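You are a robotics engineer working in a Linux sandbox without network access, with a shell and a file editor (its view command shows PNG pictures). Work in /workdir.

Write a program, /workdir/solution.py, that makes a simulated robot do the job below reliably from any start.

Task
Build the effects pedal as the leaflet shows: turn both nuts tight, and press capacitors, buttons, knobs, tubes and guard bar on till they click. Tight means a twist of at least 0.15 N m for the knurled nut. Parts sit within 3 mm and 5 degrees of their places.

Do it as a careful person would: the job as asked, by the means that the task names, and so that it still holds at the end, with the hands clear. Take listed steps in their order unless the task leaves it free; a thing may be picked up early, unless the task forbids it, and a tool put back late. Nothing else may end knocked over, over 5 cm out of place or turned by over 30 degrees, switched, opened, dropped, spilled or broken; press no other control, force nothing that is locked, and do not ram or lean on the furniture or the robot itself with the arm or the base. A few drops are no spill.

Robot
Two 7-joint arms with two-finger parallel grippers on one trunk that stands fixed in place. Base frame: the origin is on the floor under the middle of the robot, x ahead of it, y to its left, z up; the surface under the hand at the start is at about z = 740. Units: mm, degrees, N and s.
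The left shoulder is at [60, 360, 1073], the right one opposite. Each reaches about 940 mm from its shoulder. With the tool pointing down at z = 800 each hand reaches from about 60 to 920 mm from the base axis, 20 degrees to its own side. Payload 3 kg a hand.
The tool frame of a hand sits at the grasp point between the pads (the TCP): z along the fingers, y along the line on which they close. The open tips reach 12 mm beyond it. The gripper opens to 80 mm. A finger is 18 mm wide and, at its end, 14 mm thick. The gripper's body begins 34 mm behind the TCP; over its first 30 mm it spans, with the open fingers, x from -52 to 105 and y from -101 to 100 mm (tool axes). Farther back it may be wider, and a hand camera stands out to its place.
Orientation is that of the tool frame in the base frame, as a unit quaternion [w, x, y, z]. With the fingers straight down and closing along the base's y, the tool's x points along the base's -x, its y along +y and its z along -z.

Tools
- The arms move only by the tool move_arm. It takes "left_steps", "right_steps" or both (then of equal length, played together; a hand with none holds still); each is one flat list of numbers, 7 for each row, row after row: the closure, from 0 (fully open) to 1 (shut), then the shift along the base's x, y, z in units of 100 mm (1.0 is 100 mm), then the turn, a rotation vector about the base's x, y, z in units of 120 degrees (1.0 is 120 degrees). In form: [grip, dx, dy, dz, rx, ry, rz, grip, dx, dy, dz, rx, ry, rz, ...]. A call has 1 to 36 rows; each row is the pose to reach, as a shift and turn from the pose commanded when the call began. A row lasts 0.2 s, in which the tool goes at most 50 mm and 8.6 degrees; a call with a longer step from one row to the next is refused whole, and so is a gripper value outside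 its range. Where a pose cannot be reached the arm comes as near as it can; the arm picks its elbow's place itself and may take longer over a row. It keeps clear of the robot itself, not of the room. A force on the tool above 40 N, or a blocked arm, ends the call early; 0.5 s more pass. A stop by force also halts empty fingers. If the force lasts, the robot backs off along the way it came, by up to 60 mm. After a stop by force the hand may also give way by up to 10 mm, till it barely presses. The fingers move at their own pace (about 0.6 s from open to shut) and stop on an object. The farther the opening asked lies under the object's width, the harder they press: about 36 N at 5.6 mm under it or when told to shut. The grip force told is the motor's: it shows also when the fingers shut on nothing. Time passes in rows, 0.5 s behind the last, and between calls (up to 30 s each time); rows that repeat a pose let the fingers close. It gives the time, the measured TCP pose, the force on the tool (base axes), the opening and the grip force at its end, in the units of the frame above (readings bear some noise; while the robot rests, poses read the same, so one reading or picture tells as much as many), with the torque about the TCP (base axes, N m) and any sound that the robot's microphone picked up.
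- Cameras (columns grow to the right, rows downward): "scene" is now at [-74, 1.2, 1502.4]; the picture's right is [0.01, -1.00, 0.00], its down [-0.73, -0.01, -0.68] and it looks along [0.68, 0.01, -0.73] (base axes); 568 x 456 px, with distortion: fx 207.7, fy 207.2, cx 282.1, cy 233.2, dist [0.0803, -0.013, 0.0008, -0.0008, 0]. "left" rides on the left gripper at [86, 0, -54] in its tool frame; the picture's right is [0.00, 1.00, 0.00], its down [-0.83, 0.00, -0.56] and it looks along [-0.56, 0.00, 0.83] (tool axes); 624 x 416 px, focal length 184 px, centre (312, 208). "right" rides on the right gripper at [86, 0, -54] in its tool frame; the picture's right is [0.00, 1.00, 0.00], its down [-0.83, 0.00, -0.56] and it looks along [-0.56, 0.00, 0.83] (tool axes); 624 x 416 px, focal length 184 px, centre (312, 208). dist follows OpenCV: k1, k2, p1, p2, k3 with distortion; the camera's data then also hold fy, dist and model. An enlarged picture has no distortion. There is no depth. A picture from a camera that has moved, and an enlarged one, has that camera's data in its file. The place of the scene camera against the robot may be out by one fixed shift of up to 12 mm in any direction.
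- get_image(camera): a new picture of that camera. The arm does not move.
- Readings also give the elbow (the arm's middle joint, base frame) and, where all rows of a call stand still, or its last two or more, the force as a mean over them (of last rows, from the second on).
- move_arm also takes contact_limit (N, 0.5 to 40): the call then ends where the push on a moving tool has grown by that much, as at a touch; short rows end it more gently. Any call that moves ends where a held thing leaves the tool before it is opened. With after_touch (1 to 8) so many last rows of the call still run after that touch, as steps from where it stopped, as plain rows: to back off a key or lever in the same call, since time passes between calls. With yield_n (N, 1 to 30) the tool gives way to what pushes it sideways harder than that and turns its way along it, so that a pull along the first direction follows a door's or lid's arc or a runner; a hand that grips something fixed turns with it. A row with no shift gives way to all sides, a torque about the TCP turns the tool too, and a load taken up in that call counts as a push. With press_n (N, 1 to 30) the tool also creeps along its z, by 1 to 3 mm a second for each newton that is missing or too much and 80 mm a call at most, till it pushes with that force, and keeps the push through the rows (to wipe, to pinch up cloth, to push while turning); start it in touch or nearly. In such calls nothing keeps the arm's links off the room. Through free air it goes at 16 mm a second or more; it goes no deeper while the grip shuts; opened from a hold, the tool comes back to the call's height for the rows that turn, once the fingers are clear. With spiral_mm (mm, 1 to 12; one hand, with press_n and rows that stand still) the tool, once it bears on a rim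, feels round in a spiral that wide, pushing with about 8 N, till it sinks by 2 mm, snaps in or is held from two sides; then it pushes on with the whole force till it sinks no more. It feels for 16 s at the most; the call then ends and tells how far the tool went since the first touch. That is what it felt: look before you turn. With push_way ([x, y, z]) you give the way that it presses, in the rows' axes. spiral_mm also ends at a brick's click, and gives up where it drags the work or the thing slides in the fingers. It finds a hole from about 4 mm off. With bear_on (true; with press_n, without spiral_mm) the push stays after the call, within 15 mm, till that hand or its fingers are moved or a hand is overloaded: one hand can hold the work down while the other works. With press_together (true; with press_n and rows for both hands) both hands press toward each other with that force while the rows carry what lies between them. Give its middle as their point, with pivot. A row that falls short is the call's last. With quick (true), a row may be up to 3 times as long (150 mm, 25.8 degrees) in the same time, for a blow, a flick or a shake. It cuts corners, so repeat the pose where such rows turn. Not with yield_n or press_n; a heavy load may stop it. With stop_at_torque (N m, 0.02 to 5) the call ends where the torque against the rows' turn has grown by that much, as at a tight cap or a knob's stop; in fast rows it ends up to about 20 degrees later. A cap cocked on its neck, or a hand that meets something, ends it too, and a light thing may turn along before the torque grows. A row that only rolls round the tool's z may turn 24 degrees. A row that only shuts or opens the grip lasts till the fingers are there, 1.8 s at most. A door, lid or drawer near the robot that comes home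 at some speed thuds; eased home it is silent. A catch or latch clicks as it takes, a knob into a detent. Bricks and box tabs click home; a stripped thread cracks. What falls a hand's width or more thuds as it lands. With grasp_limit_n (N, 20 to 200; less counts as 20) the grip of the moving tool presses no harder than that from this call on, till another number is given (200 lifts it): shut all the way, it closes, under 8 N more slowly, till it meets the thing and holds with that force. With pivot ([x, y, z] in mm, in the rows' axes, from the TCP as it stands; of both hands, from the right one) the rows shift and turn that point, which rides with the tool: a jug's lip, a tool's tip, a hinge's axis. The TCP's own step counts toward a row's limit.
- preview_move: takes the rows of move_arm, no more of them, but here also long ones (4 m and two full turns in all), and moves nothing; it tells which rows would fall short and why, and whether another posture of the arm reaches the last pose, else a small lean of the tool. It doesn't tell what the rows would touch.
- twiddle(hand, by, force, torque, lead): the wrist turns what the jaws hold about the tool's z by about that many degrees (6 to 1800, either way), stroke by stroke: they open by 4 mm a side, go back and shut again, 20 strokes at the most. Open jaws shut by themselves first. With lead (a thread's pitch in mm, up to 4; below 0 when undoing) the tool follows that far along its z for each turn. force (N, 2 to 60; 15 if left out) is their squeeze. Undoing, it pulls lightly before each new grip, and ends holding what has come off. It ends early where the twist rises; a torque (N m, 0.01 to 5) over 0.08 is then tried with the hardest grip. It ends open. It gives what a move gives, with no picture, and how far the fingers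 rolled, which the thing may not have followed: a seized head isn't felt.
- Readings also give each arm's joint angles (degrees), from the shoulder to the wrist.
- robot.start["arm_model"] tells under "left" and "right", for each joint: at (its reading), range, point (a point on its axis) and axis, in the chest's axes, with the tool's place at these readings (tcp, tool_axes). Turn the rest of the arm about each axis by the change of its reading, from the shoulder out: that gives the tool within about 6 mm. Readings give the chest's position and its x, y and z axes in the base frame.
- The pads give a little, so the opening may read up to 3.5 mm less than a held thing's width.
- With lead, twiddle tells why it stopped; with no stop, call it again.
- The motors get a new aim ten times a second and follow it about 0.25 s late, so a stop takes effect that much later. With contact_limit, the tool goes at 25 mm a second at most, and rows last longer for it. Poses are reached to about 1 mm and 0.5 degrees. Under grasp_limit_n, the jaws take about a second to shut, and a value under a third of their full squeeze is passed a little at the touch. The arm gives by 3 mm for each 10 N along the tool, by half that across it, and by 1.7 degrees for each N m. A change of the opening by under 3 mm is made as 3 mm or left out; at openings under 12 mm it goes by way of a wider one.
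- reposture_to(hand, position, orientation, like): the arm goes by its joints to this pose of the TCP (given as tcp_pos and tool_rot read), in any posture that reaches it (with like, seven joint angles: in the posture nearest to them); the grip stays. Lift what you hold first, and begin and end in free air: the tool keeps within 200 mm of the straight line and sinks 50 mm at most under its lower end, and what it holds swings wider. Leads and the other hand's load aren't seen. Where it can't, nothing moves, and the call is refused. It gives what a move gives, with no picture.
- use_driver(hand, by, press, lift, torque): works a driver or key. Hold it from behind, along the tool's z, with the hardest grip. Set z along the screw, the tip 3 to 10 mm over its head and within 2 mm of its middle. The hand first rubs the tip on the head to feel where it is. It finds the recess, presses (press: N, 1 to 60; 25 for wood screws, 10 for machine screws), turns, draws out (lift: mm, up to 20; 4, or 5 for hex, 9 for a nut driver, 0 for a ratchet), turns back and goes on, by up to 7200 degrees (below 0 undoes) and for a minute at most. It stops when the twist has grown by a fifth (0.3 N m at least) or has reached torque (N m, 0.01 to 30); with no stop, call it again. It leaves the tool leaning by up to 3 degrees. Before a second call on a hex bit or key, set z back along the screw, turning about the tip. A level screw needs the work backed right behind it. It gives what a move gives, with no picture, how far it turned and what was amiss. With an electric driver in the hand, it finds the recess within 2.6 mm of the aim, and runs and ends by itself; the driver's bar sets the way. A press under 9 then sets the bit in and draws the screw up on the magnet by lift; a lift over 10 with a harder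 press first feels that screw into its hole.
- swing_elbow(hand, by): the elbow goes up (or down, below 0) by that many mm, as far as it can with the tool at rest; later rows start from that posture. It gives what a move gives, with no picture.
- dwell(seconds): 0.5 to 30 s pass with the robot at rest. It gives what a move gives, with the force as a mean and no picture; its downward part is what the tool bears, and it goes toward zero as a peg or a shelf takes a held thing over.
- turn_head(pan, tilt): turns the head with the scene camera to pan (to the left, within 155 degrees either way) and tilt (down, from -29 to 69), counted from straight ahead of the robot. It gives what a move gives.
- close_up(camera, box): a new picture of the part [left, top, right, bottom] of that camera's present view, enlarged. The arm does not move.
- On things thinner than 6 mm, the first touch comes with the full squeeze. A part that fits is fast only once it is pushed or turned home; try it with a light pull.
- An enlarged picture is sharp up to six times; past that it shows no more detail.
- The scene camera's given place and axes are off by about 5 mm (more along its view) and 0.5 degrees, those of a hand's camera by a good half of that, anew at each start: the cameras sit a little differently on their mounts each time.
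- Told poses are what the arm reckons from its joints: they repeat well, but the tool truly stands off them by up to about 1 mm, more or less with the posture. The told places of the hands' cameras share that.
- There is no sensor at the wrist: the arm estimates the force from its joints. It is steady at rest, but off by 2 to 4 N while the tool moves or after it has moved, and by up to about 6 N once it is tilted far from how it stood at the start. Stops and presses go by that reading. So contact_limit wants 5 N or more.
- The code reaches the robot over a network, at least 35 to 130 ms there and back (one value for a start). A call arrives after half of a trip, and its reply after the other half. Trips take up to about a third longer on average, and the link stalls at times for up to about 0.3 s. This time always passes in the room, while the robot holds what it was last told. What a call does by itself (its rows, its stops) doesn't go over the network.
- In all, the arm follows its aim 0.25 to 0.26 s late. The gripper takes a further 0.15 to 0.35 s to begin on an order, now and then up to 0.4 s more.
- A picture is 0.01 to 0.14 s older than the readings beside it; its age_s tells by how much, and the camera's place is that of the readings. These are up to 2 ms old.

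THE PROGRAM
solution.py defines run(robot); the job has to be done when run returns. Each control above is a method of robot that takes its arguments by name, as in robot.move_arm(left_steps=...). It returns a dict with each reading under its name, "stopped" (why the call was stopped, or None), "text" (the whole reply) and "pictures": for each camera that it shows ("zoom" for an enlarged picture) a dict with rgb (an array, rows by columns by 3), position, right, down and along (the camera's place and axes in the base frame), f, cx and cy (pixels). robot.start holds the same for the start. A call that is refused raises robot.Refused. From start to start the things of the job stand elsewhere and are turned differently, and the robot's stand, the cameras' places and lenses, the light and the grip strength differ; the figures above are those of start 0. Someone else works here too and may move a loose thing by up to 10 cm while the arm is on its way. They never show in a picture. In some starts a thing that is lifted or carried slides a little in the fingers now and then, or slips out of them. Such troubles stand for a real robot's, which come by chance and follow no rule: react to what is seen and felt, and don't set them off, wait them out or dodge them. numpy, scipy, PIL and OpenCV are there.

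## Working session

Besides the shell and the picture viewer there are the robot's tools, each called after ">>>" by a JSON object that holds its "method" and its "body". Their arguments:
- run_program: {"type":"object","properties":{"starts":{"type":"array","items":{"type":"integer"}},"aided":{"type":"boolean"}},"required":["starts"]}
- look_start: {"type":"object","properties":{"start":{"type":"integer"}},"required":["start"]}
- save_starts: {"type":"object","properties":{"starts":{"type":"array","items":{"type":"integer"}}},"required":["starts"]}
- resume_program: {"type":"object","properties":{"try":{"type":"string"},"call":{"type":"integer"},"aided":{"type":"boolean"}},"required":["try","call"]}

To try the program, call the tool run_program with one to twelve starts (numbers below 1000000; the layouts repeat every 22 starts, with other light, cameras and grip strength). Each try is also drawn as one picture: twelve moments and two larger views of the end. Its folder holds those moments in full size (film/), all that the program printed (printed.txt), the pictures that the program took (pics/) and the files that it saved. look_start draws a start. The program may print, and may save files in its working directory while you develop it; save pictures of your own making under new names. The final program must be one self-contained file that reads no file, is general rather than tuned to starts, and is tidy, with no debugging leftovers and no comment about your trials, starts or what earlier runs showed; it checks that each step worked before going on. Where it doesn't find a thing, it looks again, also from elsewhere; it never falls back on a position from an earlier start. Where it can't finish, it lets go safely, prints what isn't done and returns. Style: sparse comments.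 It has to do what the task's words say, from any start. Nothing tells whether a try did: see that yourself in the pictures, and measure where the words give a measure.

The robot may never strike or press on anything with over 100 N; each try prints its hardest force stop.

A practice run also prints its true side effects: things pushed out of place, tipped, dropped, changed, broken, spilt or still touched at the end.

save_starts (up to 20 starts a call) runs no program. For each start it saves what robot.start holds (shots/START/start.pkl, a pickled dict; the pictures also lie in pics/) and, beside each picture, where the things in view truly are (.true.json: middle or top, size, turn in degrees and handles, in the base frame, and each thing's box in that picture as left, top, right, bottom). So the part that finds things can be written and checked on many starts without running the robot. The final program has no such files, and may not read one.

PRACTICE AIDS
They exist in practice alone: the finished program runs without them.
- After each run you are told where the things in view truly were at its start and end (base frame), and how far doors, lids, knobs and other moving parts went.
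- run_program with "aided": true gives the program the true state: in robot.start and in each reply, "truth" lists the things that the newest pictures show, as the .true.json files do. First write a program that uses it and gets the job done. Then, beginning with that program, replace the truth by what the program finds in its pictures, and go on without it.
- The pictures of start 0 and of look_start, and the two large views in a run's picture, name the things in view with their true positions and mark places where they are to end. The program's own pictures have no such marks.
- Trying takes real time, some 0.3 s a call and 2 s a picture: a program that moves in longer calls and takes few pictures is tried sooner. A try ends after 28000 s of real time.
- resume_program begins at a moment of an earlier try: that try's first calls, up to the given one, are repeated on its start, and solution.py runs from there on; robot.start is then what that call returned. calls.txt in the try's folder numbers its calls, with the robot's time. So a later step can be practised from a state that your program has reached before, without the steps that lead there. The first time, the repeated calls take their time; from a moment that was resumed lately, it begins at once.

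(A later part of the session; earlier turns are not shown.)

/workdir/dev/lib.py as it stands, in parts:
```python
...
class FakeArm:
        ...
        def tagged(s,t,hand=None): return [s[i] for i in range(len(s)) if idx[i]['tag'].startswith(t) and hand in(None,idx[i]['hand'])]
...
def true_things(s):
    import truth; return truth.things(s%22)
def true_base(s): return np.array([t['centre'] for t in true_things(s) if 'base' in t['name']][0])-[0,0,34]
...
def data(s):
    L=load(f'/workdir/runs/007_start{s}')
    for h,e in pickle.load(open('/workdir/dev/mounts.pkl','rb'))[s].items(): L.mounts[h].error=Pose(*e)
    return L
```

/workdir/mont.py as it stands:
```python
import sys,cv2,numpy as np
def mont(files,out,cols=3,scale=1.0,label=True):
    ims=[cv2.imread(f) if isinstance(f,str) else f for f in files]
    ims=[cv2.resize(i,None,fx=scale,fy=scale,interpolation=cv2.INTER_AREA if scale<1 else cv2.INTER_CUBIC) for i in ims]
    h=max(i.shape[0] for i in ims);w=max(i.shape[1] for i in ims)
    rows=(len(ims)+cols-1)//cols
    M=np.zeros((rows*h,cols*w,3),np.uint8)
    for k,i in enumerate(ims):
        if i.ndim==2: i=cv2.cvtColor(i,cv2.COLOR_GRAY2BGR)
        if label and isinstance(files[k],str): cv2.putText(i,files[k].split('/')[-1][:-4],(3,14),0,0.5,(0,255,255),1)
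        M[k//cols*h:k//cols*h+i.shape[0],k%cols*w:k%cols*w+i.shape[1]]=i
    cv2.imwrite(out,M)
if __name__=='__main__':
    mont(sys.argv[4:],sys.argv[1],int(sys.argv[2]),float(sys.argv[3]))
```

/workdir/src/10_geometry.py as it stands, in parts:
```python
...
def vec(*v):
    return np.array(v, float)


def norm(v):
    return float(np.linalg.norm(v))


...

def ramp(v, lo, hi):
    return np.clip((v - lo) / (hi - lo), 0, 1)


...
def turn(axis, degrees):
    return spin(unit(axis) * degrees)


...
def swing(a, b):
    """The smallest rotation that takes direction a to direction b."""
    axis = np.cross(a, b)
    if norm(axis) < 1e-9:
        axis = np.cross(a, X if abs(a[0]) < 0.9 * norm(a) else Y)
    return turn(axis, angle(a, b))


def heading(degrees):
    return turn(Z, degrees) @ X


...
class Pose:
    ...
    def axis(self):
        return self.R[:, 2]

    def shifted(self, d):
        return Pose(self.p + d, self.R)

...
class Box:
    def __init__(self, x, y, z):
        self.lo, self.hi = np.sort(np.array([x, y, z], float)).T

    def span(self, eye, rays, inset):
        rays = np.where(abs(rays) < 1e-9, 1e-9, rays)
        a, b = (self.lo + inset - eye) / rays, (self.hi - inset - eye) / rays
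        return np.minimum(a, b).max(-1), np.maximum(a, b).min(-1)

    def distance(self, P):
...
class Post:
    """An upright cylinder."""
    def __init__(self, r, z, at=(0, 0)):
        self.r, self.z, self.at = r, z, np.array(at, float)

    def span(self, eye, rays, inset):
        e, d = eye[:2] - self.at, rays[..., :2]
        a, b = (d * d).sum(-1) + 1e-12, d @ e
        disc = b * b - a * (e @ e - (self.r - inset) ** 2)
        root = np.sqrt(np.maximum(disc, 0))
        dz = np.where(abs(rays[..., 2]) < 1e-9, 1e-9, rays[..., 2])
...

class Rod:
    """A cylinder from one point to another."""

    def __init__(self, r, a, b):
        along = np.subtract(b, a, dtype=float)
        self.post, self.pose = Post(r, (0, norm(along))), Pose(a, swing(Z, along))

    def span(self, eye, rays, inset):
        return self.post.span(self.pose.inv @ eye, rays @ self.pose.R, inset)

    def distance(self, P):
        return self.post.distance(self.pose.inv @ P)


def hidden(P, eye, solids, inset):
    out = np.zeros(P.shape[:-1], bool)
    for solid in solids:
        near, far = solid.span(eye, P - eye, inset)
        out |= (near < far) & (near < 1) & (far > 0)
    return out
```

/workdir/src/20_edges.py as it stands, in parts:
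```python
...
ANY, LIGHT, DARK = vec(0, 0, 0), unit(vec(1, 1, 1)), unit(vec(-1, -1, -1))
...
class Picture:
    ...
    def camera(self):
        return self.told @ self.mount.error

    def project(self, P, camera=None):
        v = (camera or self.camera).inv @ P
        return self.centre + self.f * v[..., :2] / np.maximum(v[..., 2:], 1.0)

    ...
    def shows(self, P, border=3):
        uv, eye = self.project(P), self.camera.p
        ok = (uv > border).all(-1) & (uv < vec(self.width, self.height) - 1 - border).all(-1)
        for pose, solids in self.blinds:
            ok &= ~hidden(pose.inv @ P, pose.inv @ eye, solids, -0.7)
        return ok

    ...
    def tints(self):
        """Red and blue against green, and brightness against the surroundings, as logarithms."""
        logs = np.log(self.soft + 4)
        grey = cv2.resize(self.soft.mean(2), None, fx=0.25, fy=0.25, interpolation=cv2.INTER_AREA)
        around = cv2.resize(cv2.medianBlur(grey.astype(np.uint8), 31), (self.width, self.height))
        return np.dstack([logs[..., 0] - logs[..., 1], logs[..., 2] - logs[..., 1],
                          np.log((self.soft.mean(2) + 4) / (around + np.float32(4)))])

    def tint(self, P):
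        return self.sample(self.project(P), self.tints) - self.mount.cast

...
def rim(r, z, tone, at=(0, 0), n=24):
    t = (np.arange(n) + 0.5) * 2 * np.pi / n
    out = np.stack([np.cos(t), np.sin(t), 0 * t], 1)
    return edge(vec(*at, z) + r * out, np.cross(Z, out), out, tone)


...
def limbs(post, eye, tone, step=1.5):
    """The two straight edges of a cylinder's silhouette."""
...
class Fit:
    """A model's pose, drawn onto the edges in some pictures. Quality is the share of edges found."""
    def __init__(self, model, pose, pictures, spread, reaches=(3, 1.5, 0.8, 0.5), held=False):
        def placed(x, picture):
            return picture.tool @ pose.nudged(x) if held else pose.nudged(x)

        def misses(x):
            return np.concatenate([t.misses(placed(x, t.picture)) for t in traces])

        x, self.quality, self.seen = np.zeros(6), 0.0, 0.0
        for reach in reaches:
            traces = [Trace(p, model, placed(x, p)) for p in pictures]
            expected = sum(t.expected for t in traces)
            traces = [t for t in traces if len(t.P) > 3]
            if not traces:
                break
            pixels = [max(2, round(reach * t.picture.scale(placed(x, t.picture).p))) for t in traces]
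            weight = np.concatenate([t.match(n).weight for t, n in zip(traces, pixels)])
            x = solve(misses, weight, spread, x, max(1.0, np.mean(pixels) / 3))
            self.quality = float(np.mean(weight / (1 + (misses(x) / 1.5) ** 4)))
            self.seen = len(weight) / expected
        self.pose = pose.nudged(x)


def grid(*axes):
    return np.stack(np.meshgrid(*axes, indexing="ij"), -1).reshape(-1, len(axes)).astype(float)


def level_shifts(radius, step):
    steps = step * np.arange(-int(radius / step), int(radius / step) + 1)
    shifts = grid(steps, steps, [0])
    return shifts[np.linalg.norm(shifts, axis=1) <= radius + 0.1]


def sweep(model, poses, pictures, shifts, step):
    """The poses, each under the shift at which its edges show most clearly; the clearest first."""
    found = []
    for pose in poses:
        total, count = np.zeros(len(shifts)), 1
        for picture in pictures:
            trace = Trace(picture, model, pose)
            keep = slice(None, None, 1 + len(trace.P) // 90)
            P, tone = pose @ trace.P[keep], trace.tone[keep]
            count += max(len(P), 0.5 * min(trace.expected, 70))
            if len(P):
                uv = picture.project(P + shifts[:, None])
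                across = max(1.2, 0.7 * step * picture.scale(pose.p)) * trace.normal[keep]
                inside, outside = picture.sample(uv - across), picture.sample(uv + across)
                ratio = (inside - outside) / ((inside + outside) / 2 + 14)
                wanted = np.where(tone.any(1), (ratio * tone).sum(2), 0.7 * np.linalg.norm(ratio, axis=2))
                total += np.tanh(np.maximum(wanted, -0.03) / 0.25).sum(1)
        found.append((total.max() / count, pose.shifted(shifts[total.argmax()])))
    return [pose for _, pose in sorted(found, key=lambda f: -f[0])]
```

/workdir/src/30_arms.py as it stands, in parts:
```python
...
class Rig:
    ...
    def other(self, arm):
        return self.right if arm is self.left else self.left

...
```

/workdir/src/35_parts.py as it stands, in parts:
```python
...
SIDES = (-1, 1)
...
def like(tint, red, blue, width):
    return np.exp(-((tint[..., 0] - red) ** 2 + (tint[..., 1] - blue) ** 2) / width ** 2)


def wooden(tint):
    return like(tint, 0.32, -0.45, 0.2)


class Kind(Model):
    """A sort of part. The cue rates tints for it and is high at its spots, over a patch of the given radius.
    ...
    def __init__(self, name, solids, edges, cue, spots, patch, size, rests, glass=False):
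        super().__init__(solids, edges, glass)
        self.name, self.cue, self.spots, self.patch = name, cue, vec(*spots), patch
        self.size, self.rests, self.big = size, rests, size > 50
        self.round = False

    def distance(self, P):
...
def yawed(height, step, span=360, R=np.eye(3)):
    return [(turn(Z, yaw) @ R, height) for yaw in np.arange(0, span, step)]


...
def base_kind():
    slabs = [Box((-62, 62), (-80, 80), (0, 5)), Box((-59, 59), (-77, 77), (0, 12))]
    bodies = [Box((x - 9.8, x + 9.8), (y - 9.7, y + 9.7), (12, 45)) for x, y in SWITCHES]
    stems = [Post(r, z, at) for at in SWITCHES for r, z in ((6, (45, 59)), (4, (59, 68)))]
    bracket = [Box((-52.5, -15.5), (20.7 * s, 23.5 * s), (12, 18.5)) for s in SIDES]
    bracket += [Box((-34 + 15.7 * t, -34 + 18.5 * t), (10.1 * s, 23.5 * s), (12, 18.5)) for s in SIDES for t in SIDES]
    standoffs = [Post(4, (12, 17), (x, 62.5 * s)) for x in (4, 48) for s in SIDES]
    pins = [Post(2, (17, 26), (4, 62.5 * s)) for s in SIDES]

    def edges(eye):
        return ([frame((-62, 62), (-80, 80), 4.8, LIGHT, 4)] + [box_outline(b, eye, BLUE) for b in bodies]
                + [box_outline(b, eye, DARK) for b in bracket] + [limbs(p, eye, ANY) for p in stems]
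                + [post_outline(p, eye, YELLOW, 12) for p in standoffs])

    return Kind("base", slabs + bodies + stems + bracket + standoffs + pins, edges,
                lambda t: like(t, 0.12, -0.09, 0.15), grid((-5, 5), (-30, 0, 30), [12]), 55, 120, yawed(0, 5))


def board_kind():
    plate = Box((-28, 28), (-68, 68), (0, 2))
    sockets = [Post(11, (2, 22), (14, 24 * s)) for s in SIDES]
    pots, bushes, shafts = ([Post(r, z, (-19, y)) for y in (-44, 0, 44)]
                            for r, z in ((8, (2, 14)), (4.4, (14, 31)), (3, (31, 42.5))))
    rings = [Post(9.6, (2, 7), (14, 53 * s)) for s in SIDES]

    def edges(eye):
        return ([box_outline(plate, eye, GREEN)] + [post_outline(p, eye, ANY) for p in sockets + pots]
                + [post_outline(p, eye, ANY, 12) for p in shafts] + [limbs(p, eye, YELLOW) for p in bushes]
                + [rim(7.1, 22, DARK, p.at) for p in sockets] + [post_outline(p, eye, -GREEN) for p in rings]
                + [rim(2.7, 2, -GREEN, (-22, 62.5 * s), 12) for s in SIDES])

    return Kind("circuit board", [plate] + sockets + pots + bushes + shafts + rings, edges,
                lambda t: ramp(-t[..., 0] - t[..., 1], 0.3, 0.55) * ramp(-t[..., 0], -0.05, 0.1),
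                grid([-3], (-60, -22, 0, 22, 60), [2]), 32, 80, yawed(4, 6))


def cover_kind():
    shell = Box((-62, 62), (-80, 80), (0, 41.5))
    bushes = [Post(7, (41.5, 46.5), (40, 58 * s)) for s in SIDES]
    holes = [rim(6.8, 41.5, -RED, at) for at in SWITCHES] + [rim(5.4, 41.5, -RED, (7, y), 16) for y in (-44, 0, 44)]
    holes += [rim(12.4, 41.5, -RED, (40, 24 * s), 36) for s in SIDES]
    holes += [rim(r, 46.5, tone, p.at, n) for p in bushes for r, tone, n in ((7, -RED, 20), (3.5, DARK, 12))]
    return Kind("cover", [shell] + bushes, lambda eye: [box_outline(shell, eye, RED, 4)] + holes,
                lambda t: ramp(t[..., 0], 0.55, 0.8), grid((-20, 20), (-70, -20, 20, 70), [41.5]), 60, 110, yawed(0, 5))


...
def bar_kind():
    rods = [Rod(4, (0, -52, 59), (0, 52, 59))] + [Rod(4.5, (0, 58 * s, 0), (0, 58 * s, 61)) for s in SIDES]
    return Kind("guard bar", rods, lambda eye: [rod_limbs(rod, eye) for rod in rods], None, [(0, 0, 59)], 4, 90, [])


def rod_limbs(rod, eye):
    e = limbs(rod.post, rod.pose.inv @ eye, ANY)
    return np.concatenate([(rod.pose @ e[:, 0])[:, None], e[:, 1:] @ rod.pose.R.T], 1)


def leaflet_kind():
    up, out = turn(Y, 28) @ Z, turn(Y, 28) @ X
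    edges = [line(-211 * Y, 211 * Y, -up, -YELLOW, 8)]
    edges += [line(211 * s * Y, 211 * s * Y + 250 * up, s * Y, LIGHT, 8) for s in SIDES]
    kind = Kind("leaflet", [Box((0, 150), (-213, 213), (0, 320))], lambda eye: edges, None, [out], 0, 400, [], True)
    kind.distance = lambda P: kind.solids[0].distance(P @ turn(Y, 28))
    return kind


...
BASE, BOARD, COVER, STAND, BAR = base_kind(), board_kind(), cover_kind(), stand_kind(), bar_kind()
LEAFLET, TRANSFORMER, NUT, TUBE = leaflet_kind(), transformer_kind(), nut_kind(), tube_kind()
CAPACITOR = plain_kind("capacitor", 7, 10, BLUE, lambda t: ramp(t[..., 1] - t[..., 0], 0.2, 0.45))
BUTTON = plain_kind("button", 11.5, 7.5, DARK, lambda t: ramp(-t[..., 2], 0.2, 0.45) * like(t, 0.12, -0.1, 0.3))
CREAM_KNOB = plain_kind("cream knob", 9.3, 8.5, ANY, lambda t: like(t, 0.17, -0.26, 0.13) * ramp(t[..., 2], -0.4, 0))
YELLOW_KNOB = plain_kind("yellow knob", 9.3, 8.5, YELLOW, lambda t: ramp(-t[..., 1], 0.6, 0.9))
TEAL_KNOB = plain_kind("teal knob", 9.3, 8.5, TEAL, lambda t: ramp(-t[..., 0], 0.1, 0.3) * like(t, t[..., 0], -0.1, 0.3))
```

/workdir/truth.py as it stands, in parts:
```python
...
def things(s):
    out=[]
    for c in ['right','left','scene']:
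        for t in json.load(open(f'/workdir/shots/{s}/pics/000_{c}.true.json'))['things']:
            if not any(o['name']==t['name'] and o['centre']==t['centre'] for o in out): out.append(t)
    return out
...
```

View /tmp/m.png

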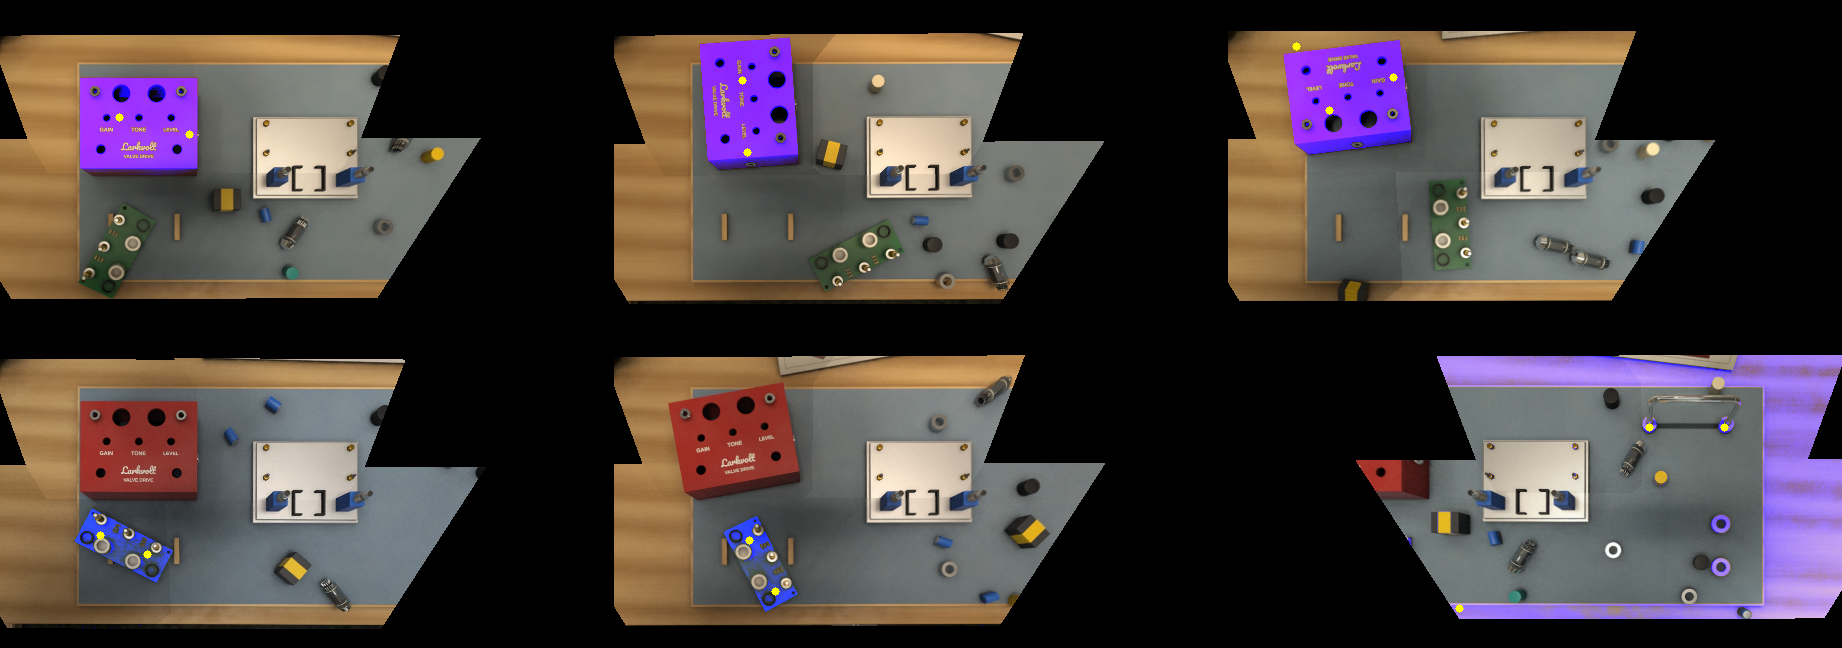

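```bash
cd /workdir; python3 - <<'E'
s=open('src/10_geometry.py').read()
s=s.replace('''        self.lo, self.hi = np.sort(np.array([x, y, z], float)).T
''','''        self.lo, self.hi = np.sort(np.array([x, y, z], float)).T

    @cached_property
    def points(self):
        P = grid(*(np.linspace(a, b, int((b - a) / 12) + 2) for a, b in zip(self.lo, self.hi)))
        return P[self.distance(P) > -0.01]
''')
s=s.replace('''        self.r, self.z, self.at = r, z, np.array(at, float)
''','''        self.r, self.z, self.at = r, z, np.array(at, float)

    @cached_property
    def points(self):
        levels = np.linspace(*self.z, int((self.z[1] - self.z[0]) / 12) + 2)
        return vec(*[vec(*self.at, z) + self.r * heading(a) for z in levels for a in range(0, 360, 45)])
''')
s=s.replace('''        self.post, self.pose = Post(r, (0, norm(along))), Pose(a, swing(Z, along))
''','''        self.post, self.pose = Post(r, (0, norm(along))), Pose(a, swing(Z, along))
        self.points = self.pose @ self.post.points
''')
s=s.replace('''def ramp(''','''def grid(*axes):
    return np.stack(np.meshgrid(*axes, indexing="ij"), -1).reshape(-1, len(axes)).astype(float)


def ramp(''')
open('src/10_geometry.py','w').write(s)
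s=open('src/20_edges.py').read()
s=s.replace('''def grid(*axes):
    return np.stack(np.meshgrid(*axes, indexing="ij"), -1).reshape(-1, len(axes)).astype(float)


''','')
s=s.replace("expected = sum(t.expected for t in traces)","expected = max(t.expected for t in traces)")
s=s.replace('''        total, count = np.zeros(len(shifts)), 1
''','''        total, count, least = np.zeros(len(shifts)), 0, 1
''').replace('''            keep = slice(None, None, 1 + len(trace.P) // 90)
''','''            stride = 1 + trace.expected // 120
            keep = slice(None, None, stride)
''').replace("            count += max(len(P), 0.5 * min(trace.expected, 70))\n","            count, least = count + len(P), max(least, 0.6 * trace.expected / stride)\n").replace("total.max() / count","total.max() / max(count, least)")
open('src/20_edges.py','w').write(s)
s=open('src/35_parts.py').read()
s=s.replace('''        self.round = False
''','''        self.points, self.round = np.concatenate([solid.points for solid in solids]), False
''')
s=s.replace("lambda t: ramp(-t[..., 0] - t[..., 1], 0.3, 0.55) * ramp(-t[..., 0], -0.05, 0.1)","lambda t: ramp(-t[..., 1], 0.1, 0.22) * ramp(-t[..., 0], -0.08, 0.04)").replace("[2]), 32, 80,","[2]), 55, 80,").replace("[41.5]), 60, 110","[41.5]), 70, 110")
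s=s.replace("lambda t: like(t, 0.12, -0.09, 0.15), grid((-5, 5), (-30, 0, 30), [12]), 55","lambda t: np.maximum(like(t, 0.12, -0.09, 0.12), ramp(t[..., 2], 0.2, 0.4)),\n                grid((-8, 8), (-30, 0, 30), [12]), 65")
s=s.replace('''    kind = Kind("leaflet", [Box((0, 150), (-213, 213), (0, 320))], lambda eye: edges, None, [out], 0, 400, [], True)
    kind.distance = lambda P: kind.solids[0].distance(P @ turn(Y, 28))
    return kind
''','''    board = Placed(Box((-2, 60), (-213, 213), (-3, 320)), Pose(R=turn(Y, 28)))
    return Kind("leaflet", [board], lambda eye: edges, None, [], 0, 400, yawed(0, 4, 49, turn(Z, -24)), True)
''').replace("    up, out = turn(Y, 28) @ Z, turn(Y, 28) @ X\n","    up = turn(Y, 28) @ Z\n")
s=s.replace('''    rods = [Rod(4, (0, -52, 59), (0, 52, 59))] + [Rod(4.5, (0, 58 * s, 0), (0, 58 * s, 61)) for s in SIDES]
''','''    rods = [Placed(Post(4, (-52, 52)), Pose(59 * Z, turn(X, 90)))]
    rods += [Placed(Post(4, (0, 61)), Pose(58 * s * Y)) for s in SIDES]
''').replace("limbs(rod.post,","limbs(rod.solid,")
open('src/35_parts.py','w').write(s)
s=open('src/10_geometry.py').read()
a=s.index('class Rod:'); b=s.index('def hidden(')
s=s[:a]+'''class Placed:
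    def __init__(self, solid, pose):
        self.solid, self.pose, self.points = solid, pose, pose @ solid.points

    def span(self, eye, rays, inset):
        return self.solid.span(self.pose.inv @ eye, rays @ self.pose.R, inset)

    def distance(self, P):
        return self.solid.distance(self.pose.inv @ P)


'''+s[b:]
open('src/10_geometry.py','w').write(s)
E
cat > src/40_sight.py <<'E'


# ---------------------------------------------------------------- finding things

TRAY = 9
CELL = 1.5


class Thing:
    def __init__(self, kind, pose, score=1.0):
        self.kind, self.pose, self.score = kind, pose, score
        self.fixed = False

    @property
    def points(self):
        return self.pose @ self.kind.points

    def distance(self, P):
        return self.kind.distance(self.pose.inv @ P)

    def overlaps(self, other):
        return (norm(self.pose.p - other.pose.p) < self.kind.size + other.kind.size and
                min(other.distance(np.vstack([self.points, self.pose.p])).min(), self.distance(other.points).min()) < -3)


class Bench:
    """The mat on its tray, the table around it, and what is known to be on them."""

    def __init__(self, middle):
        self.level, self.middle, self.things, self.mistakes = middle[2], middle, [], []
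        self.mat, self.half = Pose(middle), vec(400, 500)
        xs, ys = np.arange(-250, 235, CELL), np.arange(-460, 460, CELL)
        self.cells = middle + grid(xs, ys, [0]).reshape(len(xs), len(ys), 3)
        self.bare = np.zeros(self.cells.shape[:2], bool)

    def of(self, kind):
        return [thing for thing in self.things if thing.kind is kind]

    def inside(self, P):
        """How far within the tray's border."""
        return (self.half - abs((self.mat.inv @ P)[..., :2])).min(-1)

    def floor(self, P):
        return self.level - TRAY * (self.inside(P) < 0)

    def over_floor(self, P):
        above = P[:, 2] - self.level
        return np.minimum(above + TRAY, np.maximum(above, -self.inside(P)))

    def clearance(self, P, ignore=()):
        """The distance of each point from the nearest thing, up to 30 mm."""
        gap = np.full(len(P), 30.0)
        for thing in self.things:
            near = np.linalg.norm(P - thing.pose.p, axis=1) < thing.kind.size + 30
            if thing not in ignore and near.any():
                gap[near] = np.minimum(gap[near], thing.distance(P[near]))
        return gap

    def rectangle(self, mask):
        """The pose and half sizes of the smallest rectangle around the cells."""
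        centre, size, degrees = cv2.minAreaRect((self.cells[mask] - self.middle)[:, :2].astype(np.float32))
        return Pose(self.middle + vec(*centre, 0), turn(Z, degrees)), vec(*size) / 2


class View:
    """Pictures from one camera position, laid out on the bench's cells at a height."""

    def __init__(self, pictures, bench, height=10):
        self.pictures, self.bench, self.eye = pictures, bench, pictures[0].camera.p
        self.P = P = bench.cells + height * Z
        self.tints, self.source = np.zeros(P.shape, np.float32), np.full(P.shape[:2], -1)
        best = np.zeros(P.shape[:2])
        for k, picture in enumerate(pictures):
            uv = picture.project(P)
            merit = np.minimum(np.minimum(uv, vec(picture.width, picture.height) - uv).min(-1), 60) * picture.f
            take = merit > best
            take[take] = picture.shows(P[take])
            self.tints[take], self.source[take], best[take] = picture.tint(P[take]), k, merit[take]
        self.free = (self.source >= 0).astype(np.uint8)

    def slid(self, P, z):
        """The points, moved along their lines of sight to a level."""
        return self.eye + (P - self.eye) * (z - self.eye[2]) / np.minimum(P[..., 2:] - self.eye[2], -40)

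    def blank(self, thing):
        for solid in thing.kind.solids:
            cells = (self.slid(thing.pose @ solid.points, self.P[0, 0, 2]) - self.P[0, 0]) / CELL
            hull = cv2.convexHull(np.round(cells[:, 1::-1]).astype(np.int32))
            cv2.fillConvexPoly(self.free, hull, 0)
            cv2.polylines(self.free, [hull], True, 0, 3)

    def peaks(self, cue, radius, count):
        """The cells around which a patch of the cue stands out most."""
        cue = (cue * self.free).astype(np.float32)
        narrow, wide = (cv2.GaussianBlur(cue, (0, 0), k * radius / CELL) for k in (0.7, 1.6))
        response, found = (narrow - 0.8 * wide) * (self.source >= 0), []
        while len(found) < count and response.max() > 0.035:
            found.append(np.unravel_index(response.argmax(), response.shape))
            cv2.circle(response, (int(found[-1][1]), int(found[-1][0])), int(1.8 * radius / CELL), 0, -1)
        return found

    def sightings(self, kind, count, cue=None):
        cue = kind.cue(self.tints) if cue is None else cue
        found = []
        for cell in self.peaks(cue, kind.patch, count):
            height = 30 if kind is COVER else 20 if kind is TRANSFORMER else 10
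            point = self.slid(self.P[cell], self.bench.floor(self.P[cell]) + height)
            around = point + 0.6 * kind.size * grid((-1, 0, 1), (-1, 0, 1), [0])
            shown = [p for p in self.pictures if p.shows(around).any()] if kind.big else []
            radius = 30 if kind.patch > 30 else 16 if kind is TUBE else 10
            found.append(locate(kind, point, shown or [self.pictures[self.source[cell]]], self.bench, radius))
        return found


def agreement(kind, pose, pictures):
    """How much more the part's place than its surroundings has the part's colour."""
    def rate(P):
        rates = np.concatenate([kind.cue(p.tint(P))[p.shows(P)] for p in pictures])
        return float(rates.mean()) if len(rates) else 0.0

    halo = pose.p + (kind.size + 5) * rim(1, 0, ANY)[:, 0] @ swing(Z, pictures[0].camera.p - pose.p).T
    return rate(pose @ kind.spots) - (0 if kind.big else rate(halo))


def rated(kind, fit, pictures):
    colour = 0.3 + 0.7 * ramp(agreement(kind, fit.pose, pictures), 0.05, 0.5)
    return Thing(kind, fit.pose, float(colour * ramp(fit.seen, 0.15, 0.55) * fit.quality / (0.8 if kind is TUBE else 1)))


def locate(kind, point, pictures, bench, radius):
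    """The thing that best explains the pictures, lying at rest within the radius of the point."""
    step = 5 if kind.patch > 30 else 2
    poses = [Pose((*point[:2], bench.floor(point) + height), R) for R, height in kind.rests]
    if kind is STAND:
        poses = [pose.shifted(58 * s * pose.R[:, 1]) for pose in poses for s in SIDES]
    poses = sweep(kind, poses, pictures, level_shifts(radius, step), step)
    upright = [pose for pose in poses[3:] if kind.round and pose.axis[2] > 0.9]
    spread = (6, 6, 4, 5, 5, 5) if kind is BOARD else (6, 6, 1, 1, 1, 5) if kind.big else (4, 4, 1.5, 8, 8, 8)
    reaches = (6, 4, 3, 2, 1.2) if step > 2 else (2.5, 1.5, 1)
    return max((rated(kind, Fit(kind, pose, pictures, spread, reaches), pictures) for pose in poses[:3] + upright),
               key=lambda thing: thing.score)


def patches(mask, least):
    """The connected patches of a mask that cover at least so many square mm."""
    n, labels, stats, _ = cv2.connectedComponentsWithStats(mask.astype(np.uint8))
    return [labels == k for k in range(1, n) if stats[k, cv2.CC_STAT_AREA] * CELL ** 2 >= least]


def find_mat(bench, views):
    plain = np.any([(like(view.tints, 0, 0, 0.11) > 0.4) & (view.free > 0) for view in views], 0)
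    pieces = patches(cv2.morphologyEx(plain.astype(np.uint8), cv2.MORPH_OPEN, np.ones((5, 5))), 8000)
    if pieces:
        bench.mat, half = bench.rectangle(np.any(pieces, 0))
        bench.half, bench.bare = half + 3.5, np.any(pieces, 0)
    return bool(pieces)


def find_leaflet(bench, pictures):
    poses = [Pose(bench.middle + vec(220, 0, -TRAY), R) for R, _ in LEAFLET.rests]
    pose = sweep(LEAFLET, poses, pictures, grid(np.arange(-72, 73, 8), np.arange(-200, 201, 10), [0]), 8)[0]
    fit = Fit(LEAFLET, pose, pictures, (20, 20, 0.5, 0.1, 0.1, 5), (14, 10, 7, 5))
    return Thing(LEAFLET, fit.pose if fit.quality > 0.4 else Pose(bench.middle + vec(180, 0, -TRAY)), fit.quality)


def find_holders(bench, views):
    """The wooden rails and rings on the mat, as blocks to keep clear of."""
    wood = np.any([(wooden(view.tints) > 0.4) & (view.free > 0) for view in views], 0) & (bench.inside(bench.cells) > 14)
    holders = []
    for patch in patches(cv2.morphologyEx(wood.astype(np.uint8), cv2.MORPH_OPEN, np.ones((2, 2))), 90):
        pose, (a, b) = bench.rectangle(patch)
        solid = Post(max(a, b), (0, 12)) if min(a, b) > 0.8 * max(a, b) else Box((-a, a), (-b, b), (0, 9))
        holders.append(Thing(Kind("holder", [solid], None, None, [], 0, np.hypot(a, b) + 6, []), pose))
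    return holders


def take_stock(bench, views, wanted):
    """Adds the things that the views show to the bench, up to the wanted number of each kind."""
    def admit(found):
        for thing in sorted(found, key=lambda t: -t.score):
            mistaken = any(kind is thing.kind and norm(p - thing.pose.p) < 8 for kind, p in bench.mistakes)
            if (thing.score > 0.4 and len(bench.of(thing.kind)) < wanted[thing.kind] and not mistaken
                    and not any(thing.overlaps(t) for t in bench.things if t.kind.cue)):
                for new in [thing] + [Thing(BAR, thing.pose.shifted(3 * Z))] * (thing.kind is STAND):
                    bench.things.append(new)
                    for view in views:
                        view.blank(new)

    def seek(kind):
        lacking = wanted[kind] - len(bench.of(kind))
        count = 0 if not lacking else 2 if kind.patch > 30 else lacking + 3
        return [thing for view in views for thing in view.sightings(
            kind, count, wooden(view.tints) * (bench.inside(view.P) > 14) if kind is STAND else None)]

    for view in views:
        for thing in bench.things:
            view.blank(thing)
    for kind in wanted:
        if kind.size > 25 and not kind.round:
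            admit(seek(kind))
    admit([thing for kind in wanted if kind.round and kind not in (NUT, CREAM_KNOB) for thing in seek(kind)])
    admit([thing for kind in wanted if kind in (NUT, CREAM_KNOB) for thing in seek(kind)])
E
cat > dev/s1.py <<'E'
from lib import *
NAME={'pedal base':BASE,'pedal cover':COVER,'circuit board':BOARD,'guard bar':STAND,'transformer':TRANSFORMER,'blue capacitor':CAPACITOR,'knurled nut':NUT,'foot button':BUTTON,'cream knob':CREAM_KNOB,'yellow knob':YELLOW_KNOB,'teal knob':TEAL_KNOB,'amplifier tube':TUBE}
WANT={k:2 if k in(CAPACITOR,NUT,BUTTON,TUBE) else 1 for k in NAME.values()}
def setup(s):
    L=data(s); B=true_base(s); bench=Bench(B)
    ring=B+vec(*[(x,y,0) for x in range(-130,131,10) for y in range(-150,151,10) if abs(x)>80 or abs(y)>100])
    for h in('left','right'): L.mounts[h].cast=np.median(L.tagged('wide',h)[0].tint(ring),0)*vec(1,1,0)
    return L,B,bench
def stock(s):
    L,B,bench=setup(s)
    pics=[L.tagged('survey',h) for h in('left','right')]
    bench.things=[Thing(BASE,Pose(B)),find_leaflet(bench,L.tagged('wide'))]
    flat=[View(p,bench,0) for p in pics]
    find_mat(bench,flat)
    views=[View(p,bench) for p in pics]
    take_stock(bench,views,WANT)
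    bench.things+=find_holders(bench,views)
    return L,B,bench,views
def err(th,s):
    n=[a for a,k in NAME.items() if k is th.kind][0]; c=th.pose@(vec(0,0,21.5) if th.kind is BOARD else vec(0,0,0))
    e,t=min(((np.hypot(*(c-t['centre'])[:2]),t) for t in true_things(s) if t['name']==n),key=lambda a:a[0]); return e,t
if __name__=='__main__':
  for s in map(int,sys.argv[1:]):
    t0=time.time(); L,B,bench,views=stock(s)
    print(s,'%.0fs'%(time.time()-t0),(bench.mat.p-B)[:2].round(1),bench.half.round(1),'leaf %.2f'%bench.things[1].score,' '.join(k.name[:5]+':'+','.join(f'{int(t.score*100)}/{err(t,s)[0]:.0f}' for t in bench.of(k)) for k in WANT if k is not BASE),'H',[tuple(int(v) for v in (*(t.pose.p-B)[:2],t.kind.size-6)) for t in bench.things if t.kind.name=='holder'])
E
cd dev; export OMP_NUM_THREADS=1 OPENBLAS_NUM_THREADS=1; (python3 s1.py 0 1 2 3 8 & python3 s1.py 9 10 13 17 18; wait)
```

```text
9 12s [-20.5  -0.3] [168.5 347.7] leaf 0.93 cover:95/0 circu:82/0 stand:85/0 trans:94/0 capac:93/1,93/0 nut:89/0,84/1 butto:98/1,97/1 cream:91/0 yello:91/1 teal :83/0 tube:95/1,72/1 H [(-128, -277, 19), (-103, 193, 19), (-103, 295, 19), (-64, -277, 19)]
10 12s [-20.5  -0.3] [170.  349.2] leaf 0.98 cover:97/1 circu:84/1 stand:88/71 trans:89/1 capac:98/1,74/2 nut:96/1,91/2 butto:99/1,99/0 cream:93/1 yello:80/1 teal :92/2 tube:99/3,93/2 H [(-129, -277, 19), (-103, 196, 19), (-103, 295, 19), (-64, -277, 18), (83, -285, 16)]
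13 13s [-19.8   0.5] [169.2 348.5] leaf 0.96 cover:87/1 circu:87/1 stand:87/1 trans:85/1 capac:95/0,91/2 nut:94/1 butto:99/1,99/2 cream:88/2 yello:85/1 teal :98/1 tube:94/2,90/2 H [(-127, -277, 18), (-103, 194, 20), (-103, 296, 19), (-64, -277, 19)]
17 11s [-23.5   0.5] [171.5 348.5] leaf 0.92 cover:89/1 circu:81/0 stand:87/0 trans:89/1 capac:97/0,90/1 nut:92/0,71/2 butto:99/0,98/1 cream:70/0 yello:87/0 teal :81/0 tube:113/1,91/1 H [(-129, -277, 18), (-103, 295, 19), (-64, -277, 19)]
18 14s [-20.8   0.3] [169.1 348.7] leaf 0.95 cover:89/1 circu:86/1 stand:86/0 trans:63/3 capac:98/1,93/0 nut:94/0,93/1 butto:99/0,99/0 cream:87/0 yello:84/0 teal :84/1 tube:98/1,93/0 H [(-128, -277, 19), (-105, 196, 19), (-105, 295, 19), (-64, -277, 19)]
0 13s [-20.5   0.5] [348.5 168.5] leaf 0.91 cover:98/0 circu:80/0 stand:86/0 trans:94/1 capac:98/1,76/0 nut:93/0,92/0 butto:98/1,98/1 cream:86/0 yello:61/0 teal :96/2 tube:99/1,98/1 H [(-128, -277, 19), (-103, 193, 19), (-64, -277, 19)]
1 13s [-20.3   0.2] [348.6 169.1] leaf 0.90 cover:94/1 circu:80/0 stand:86/1 trans:87/0 capac:97/3,90/0 nut:96/0,93/1 butto:98/1,95/1 cream:90/1 yello:81/0 teal :98/1 tube:101/1,97/1 H [(-128, -277, 19), (-64, -277, 19)]
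2 12s [-19.8  -0.2] [347.8 169.2] leaf 0.95 cover:95/0 circu:85/0 stand:85/1 trans:80/2 capac:85/1,74/1 nut:88/0,88/1 butto:98/1,94/2 cream:89/0 yello:99/1 teal :77/0 tube:101/1,83/0 H [(-129, -277, 19), (-103, 295, 19), (-64, -277, 19)]
3 13s [-18.2  -0.2] [349.2 170.8] leaf 0.96 cover:92/1 circu:79/1 stand:86/1 trans:83/1 capac:97/2,92/1 nut:90/0,88/2 butto:99/1,99/0 cream:92/3 yello:98/1 teal : tube:99/2,96/2 H [(-128, -277, 18), (-103, 193, 21), (-105, 295, 19), (-64, -278, 19)]
8 12s [-19.   -0.3] [168.5 347.7] leaf 0.94 cover:95/0 circu:82/1 stand:87/1 trans:94/1 capac:91/1,83/0 nut:95/1,93/1 butto:99/1,99/2 cream:81/1 yello:95/0 teal :79/1 tube:109/2,96/4 H [(-127, -277, 18), (-103, 193, 20), (-63, -277, 18)]
```

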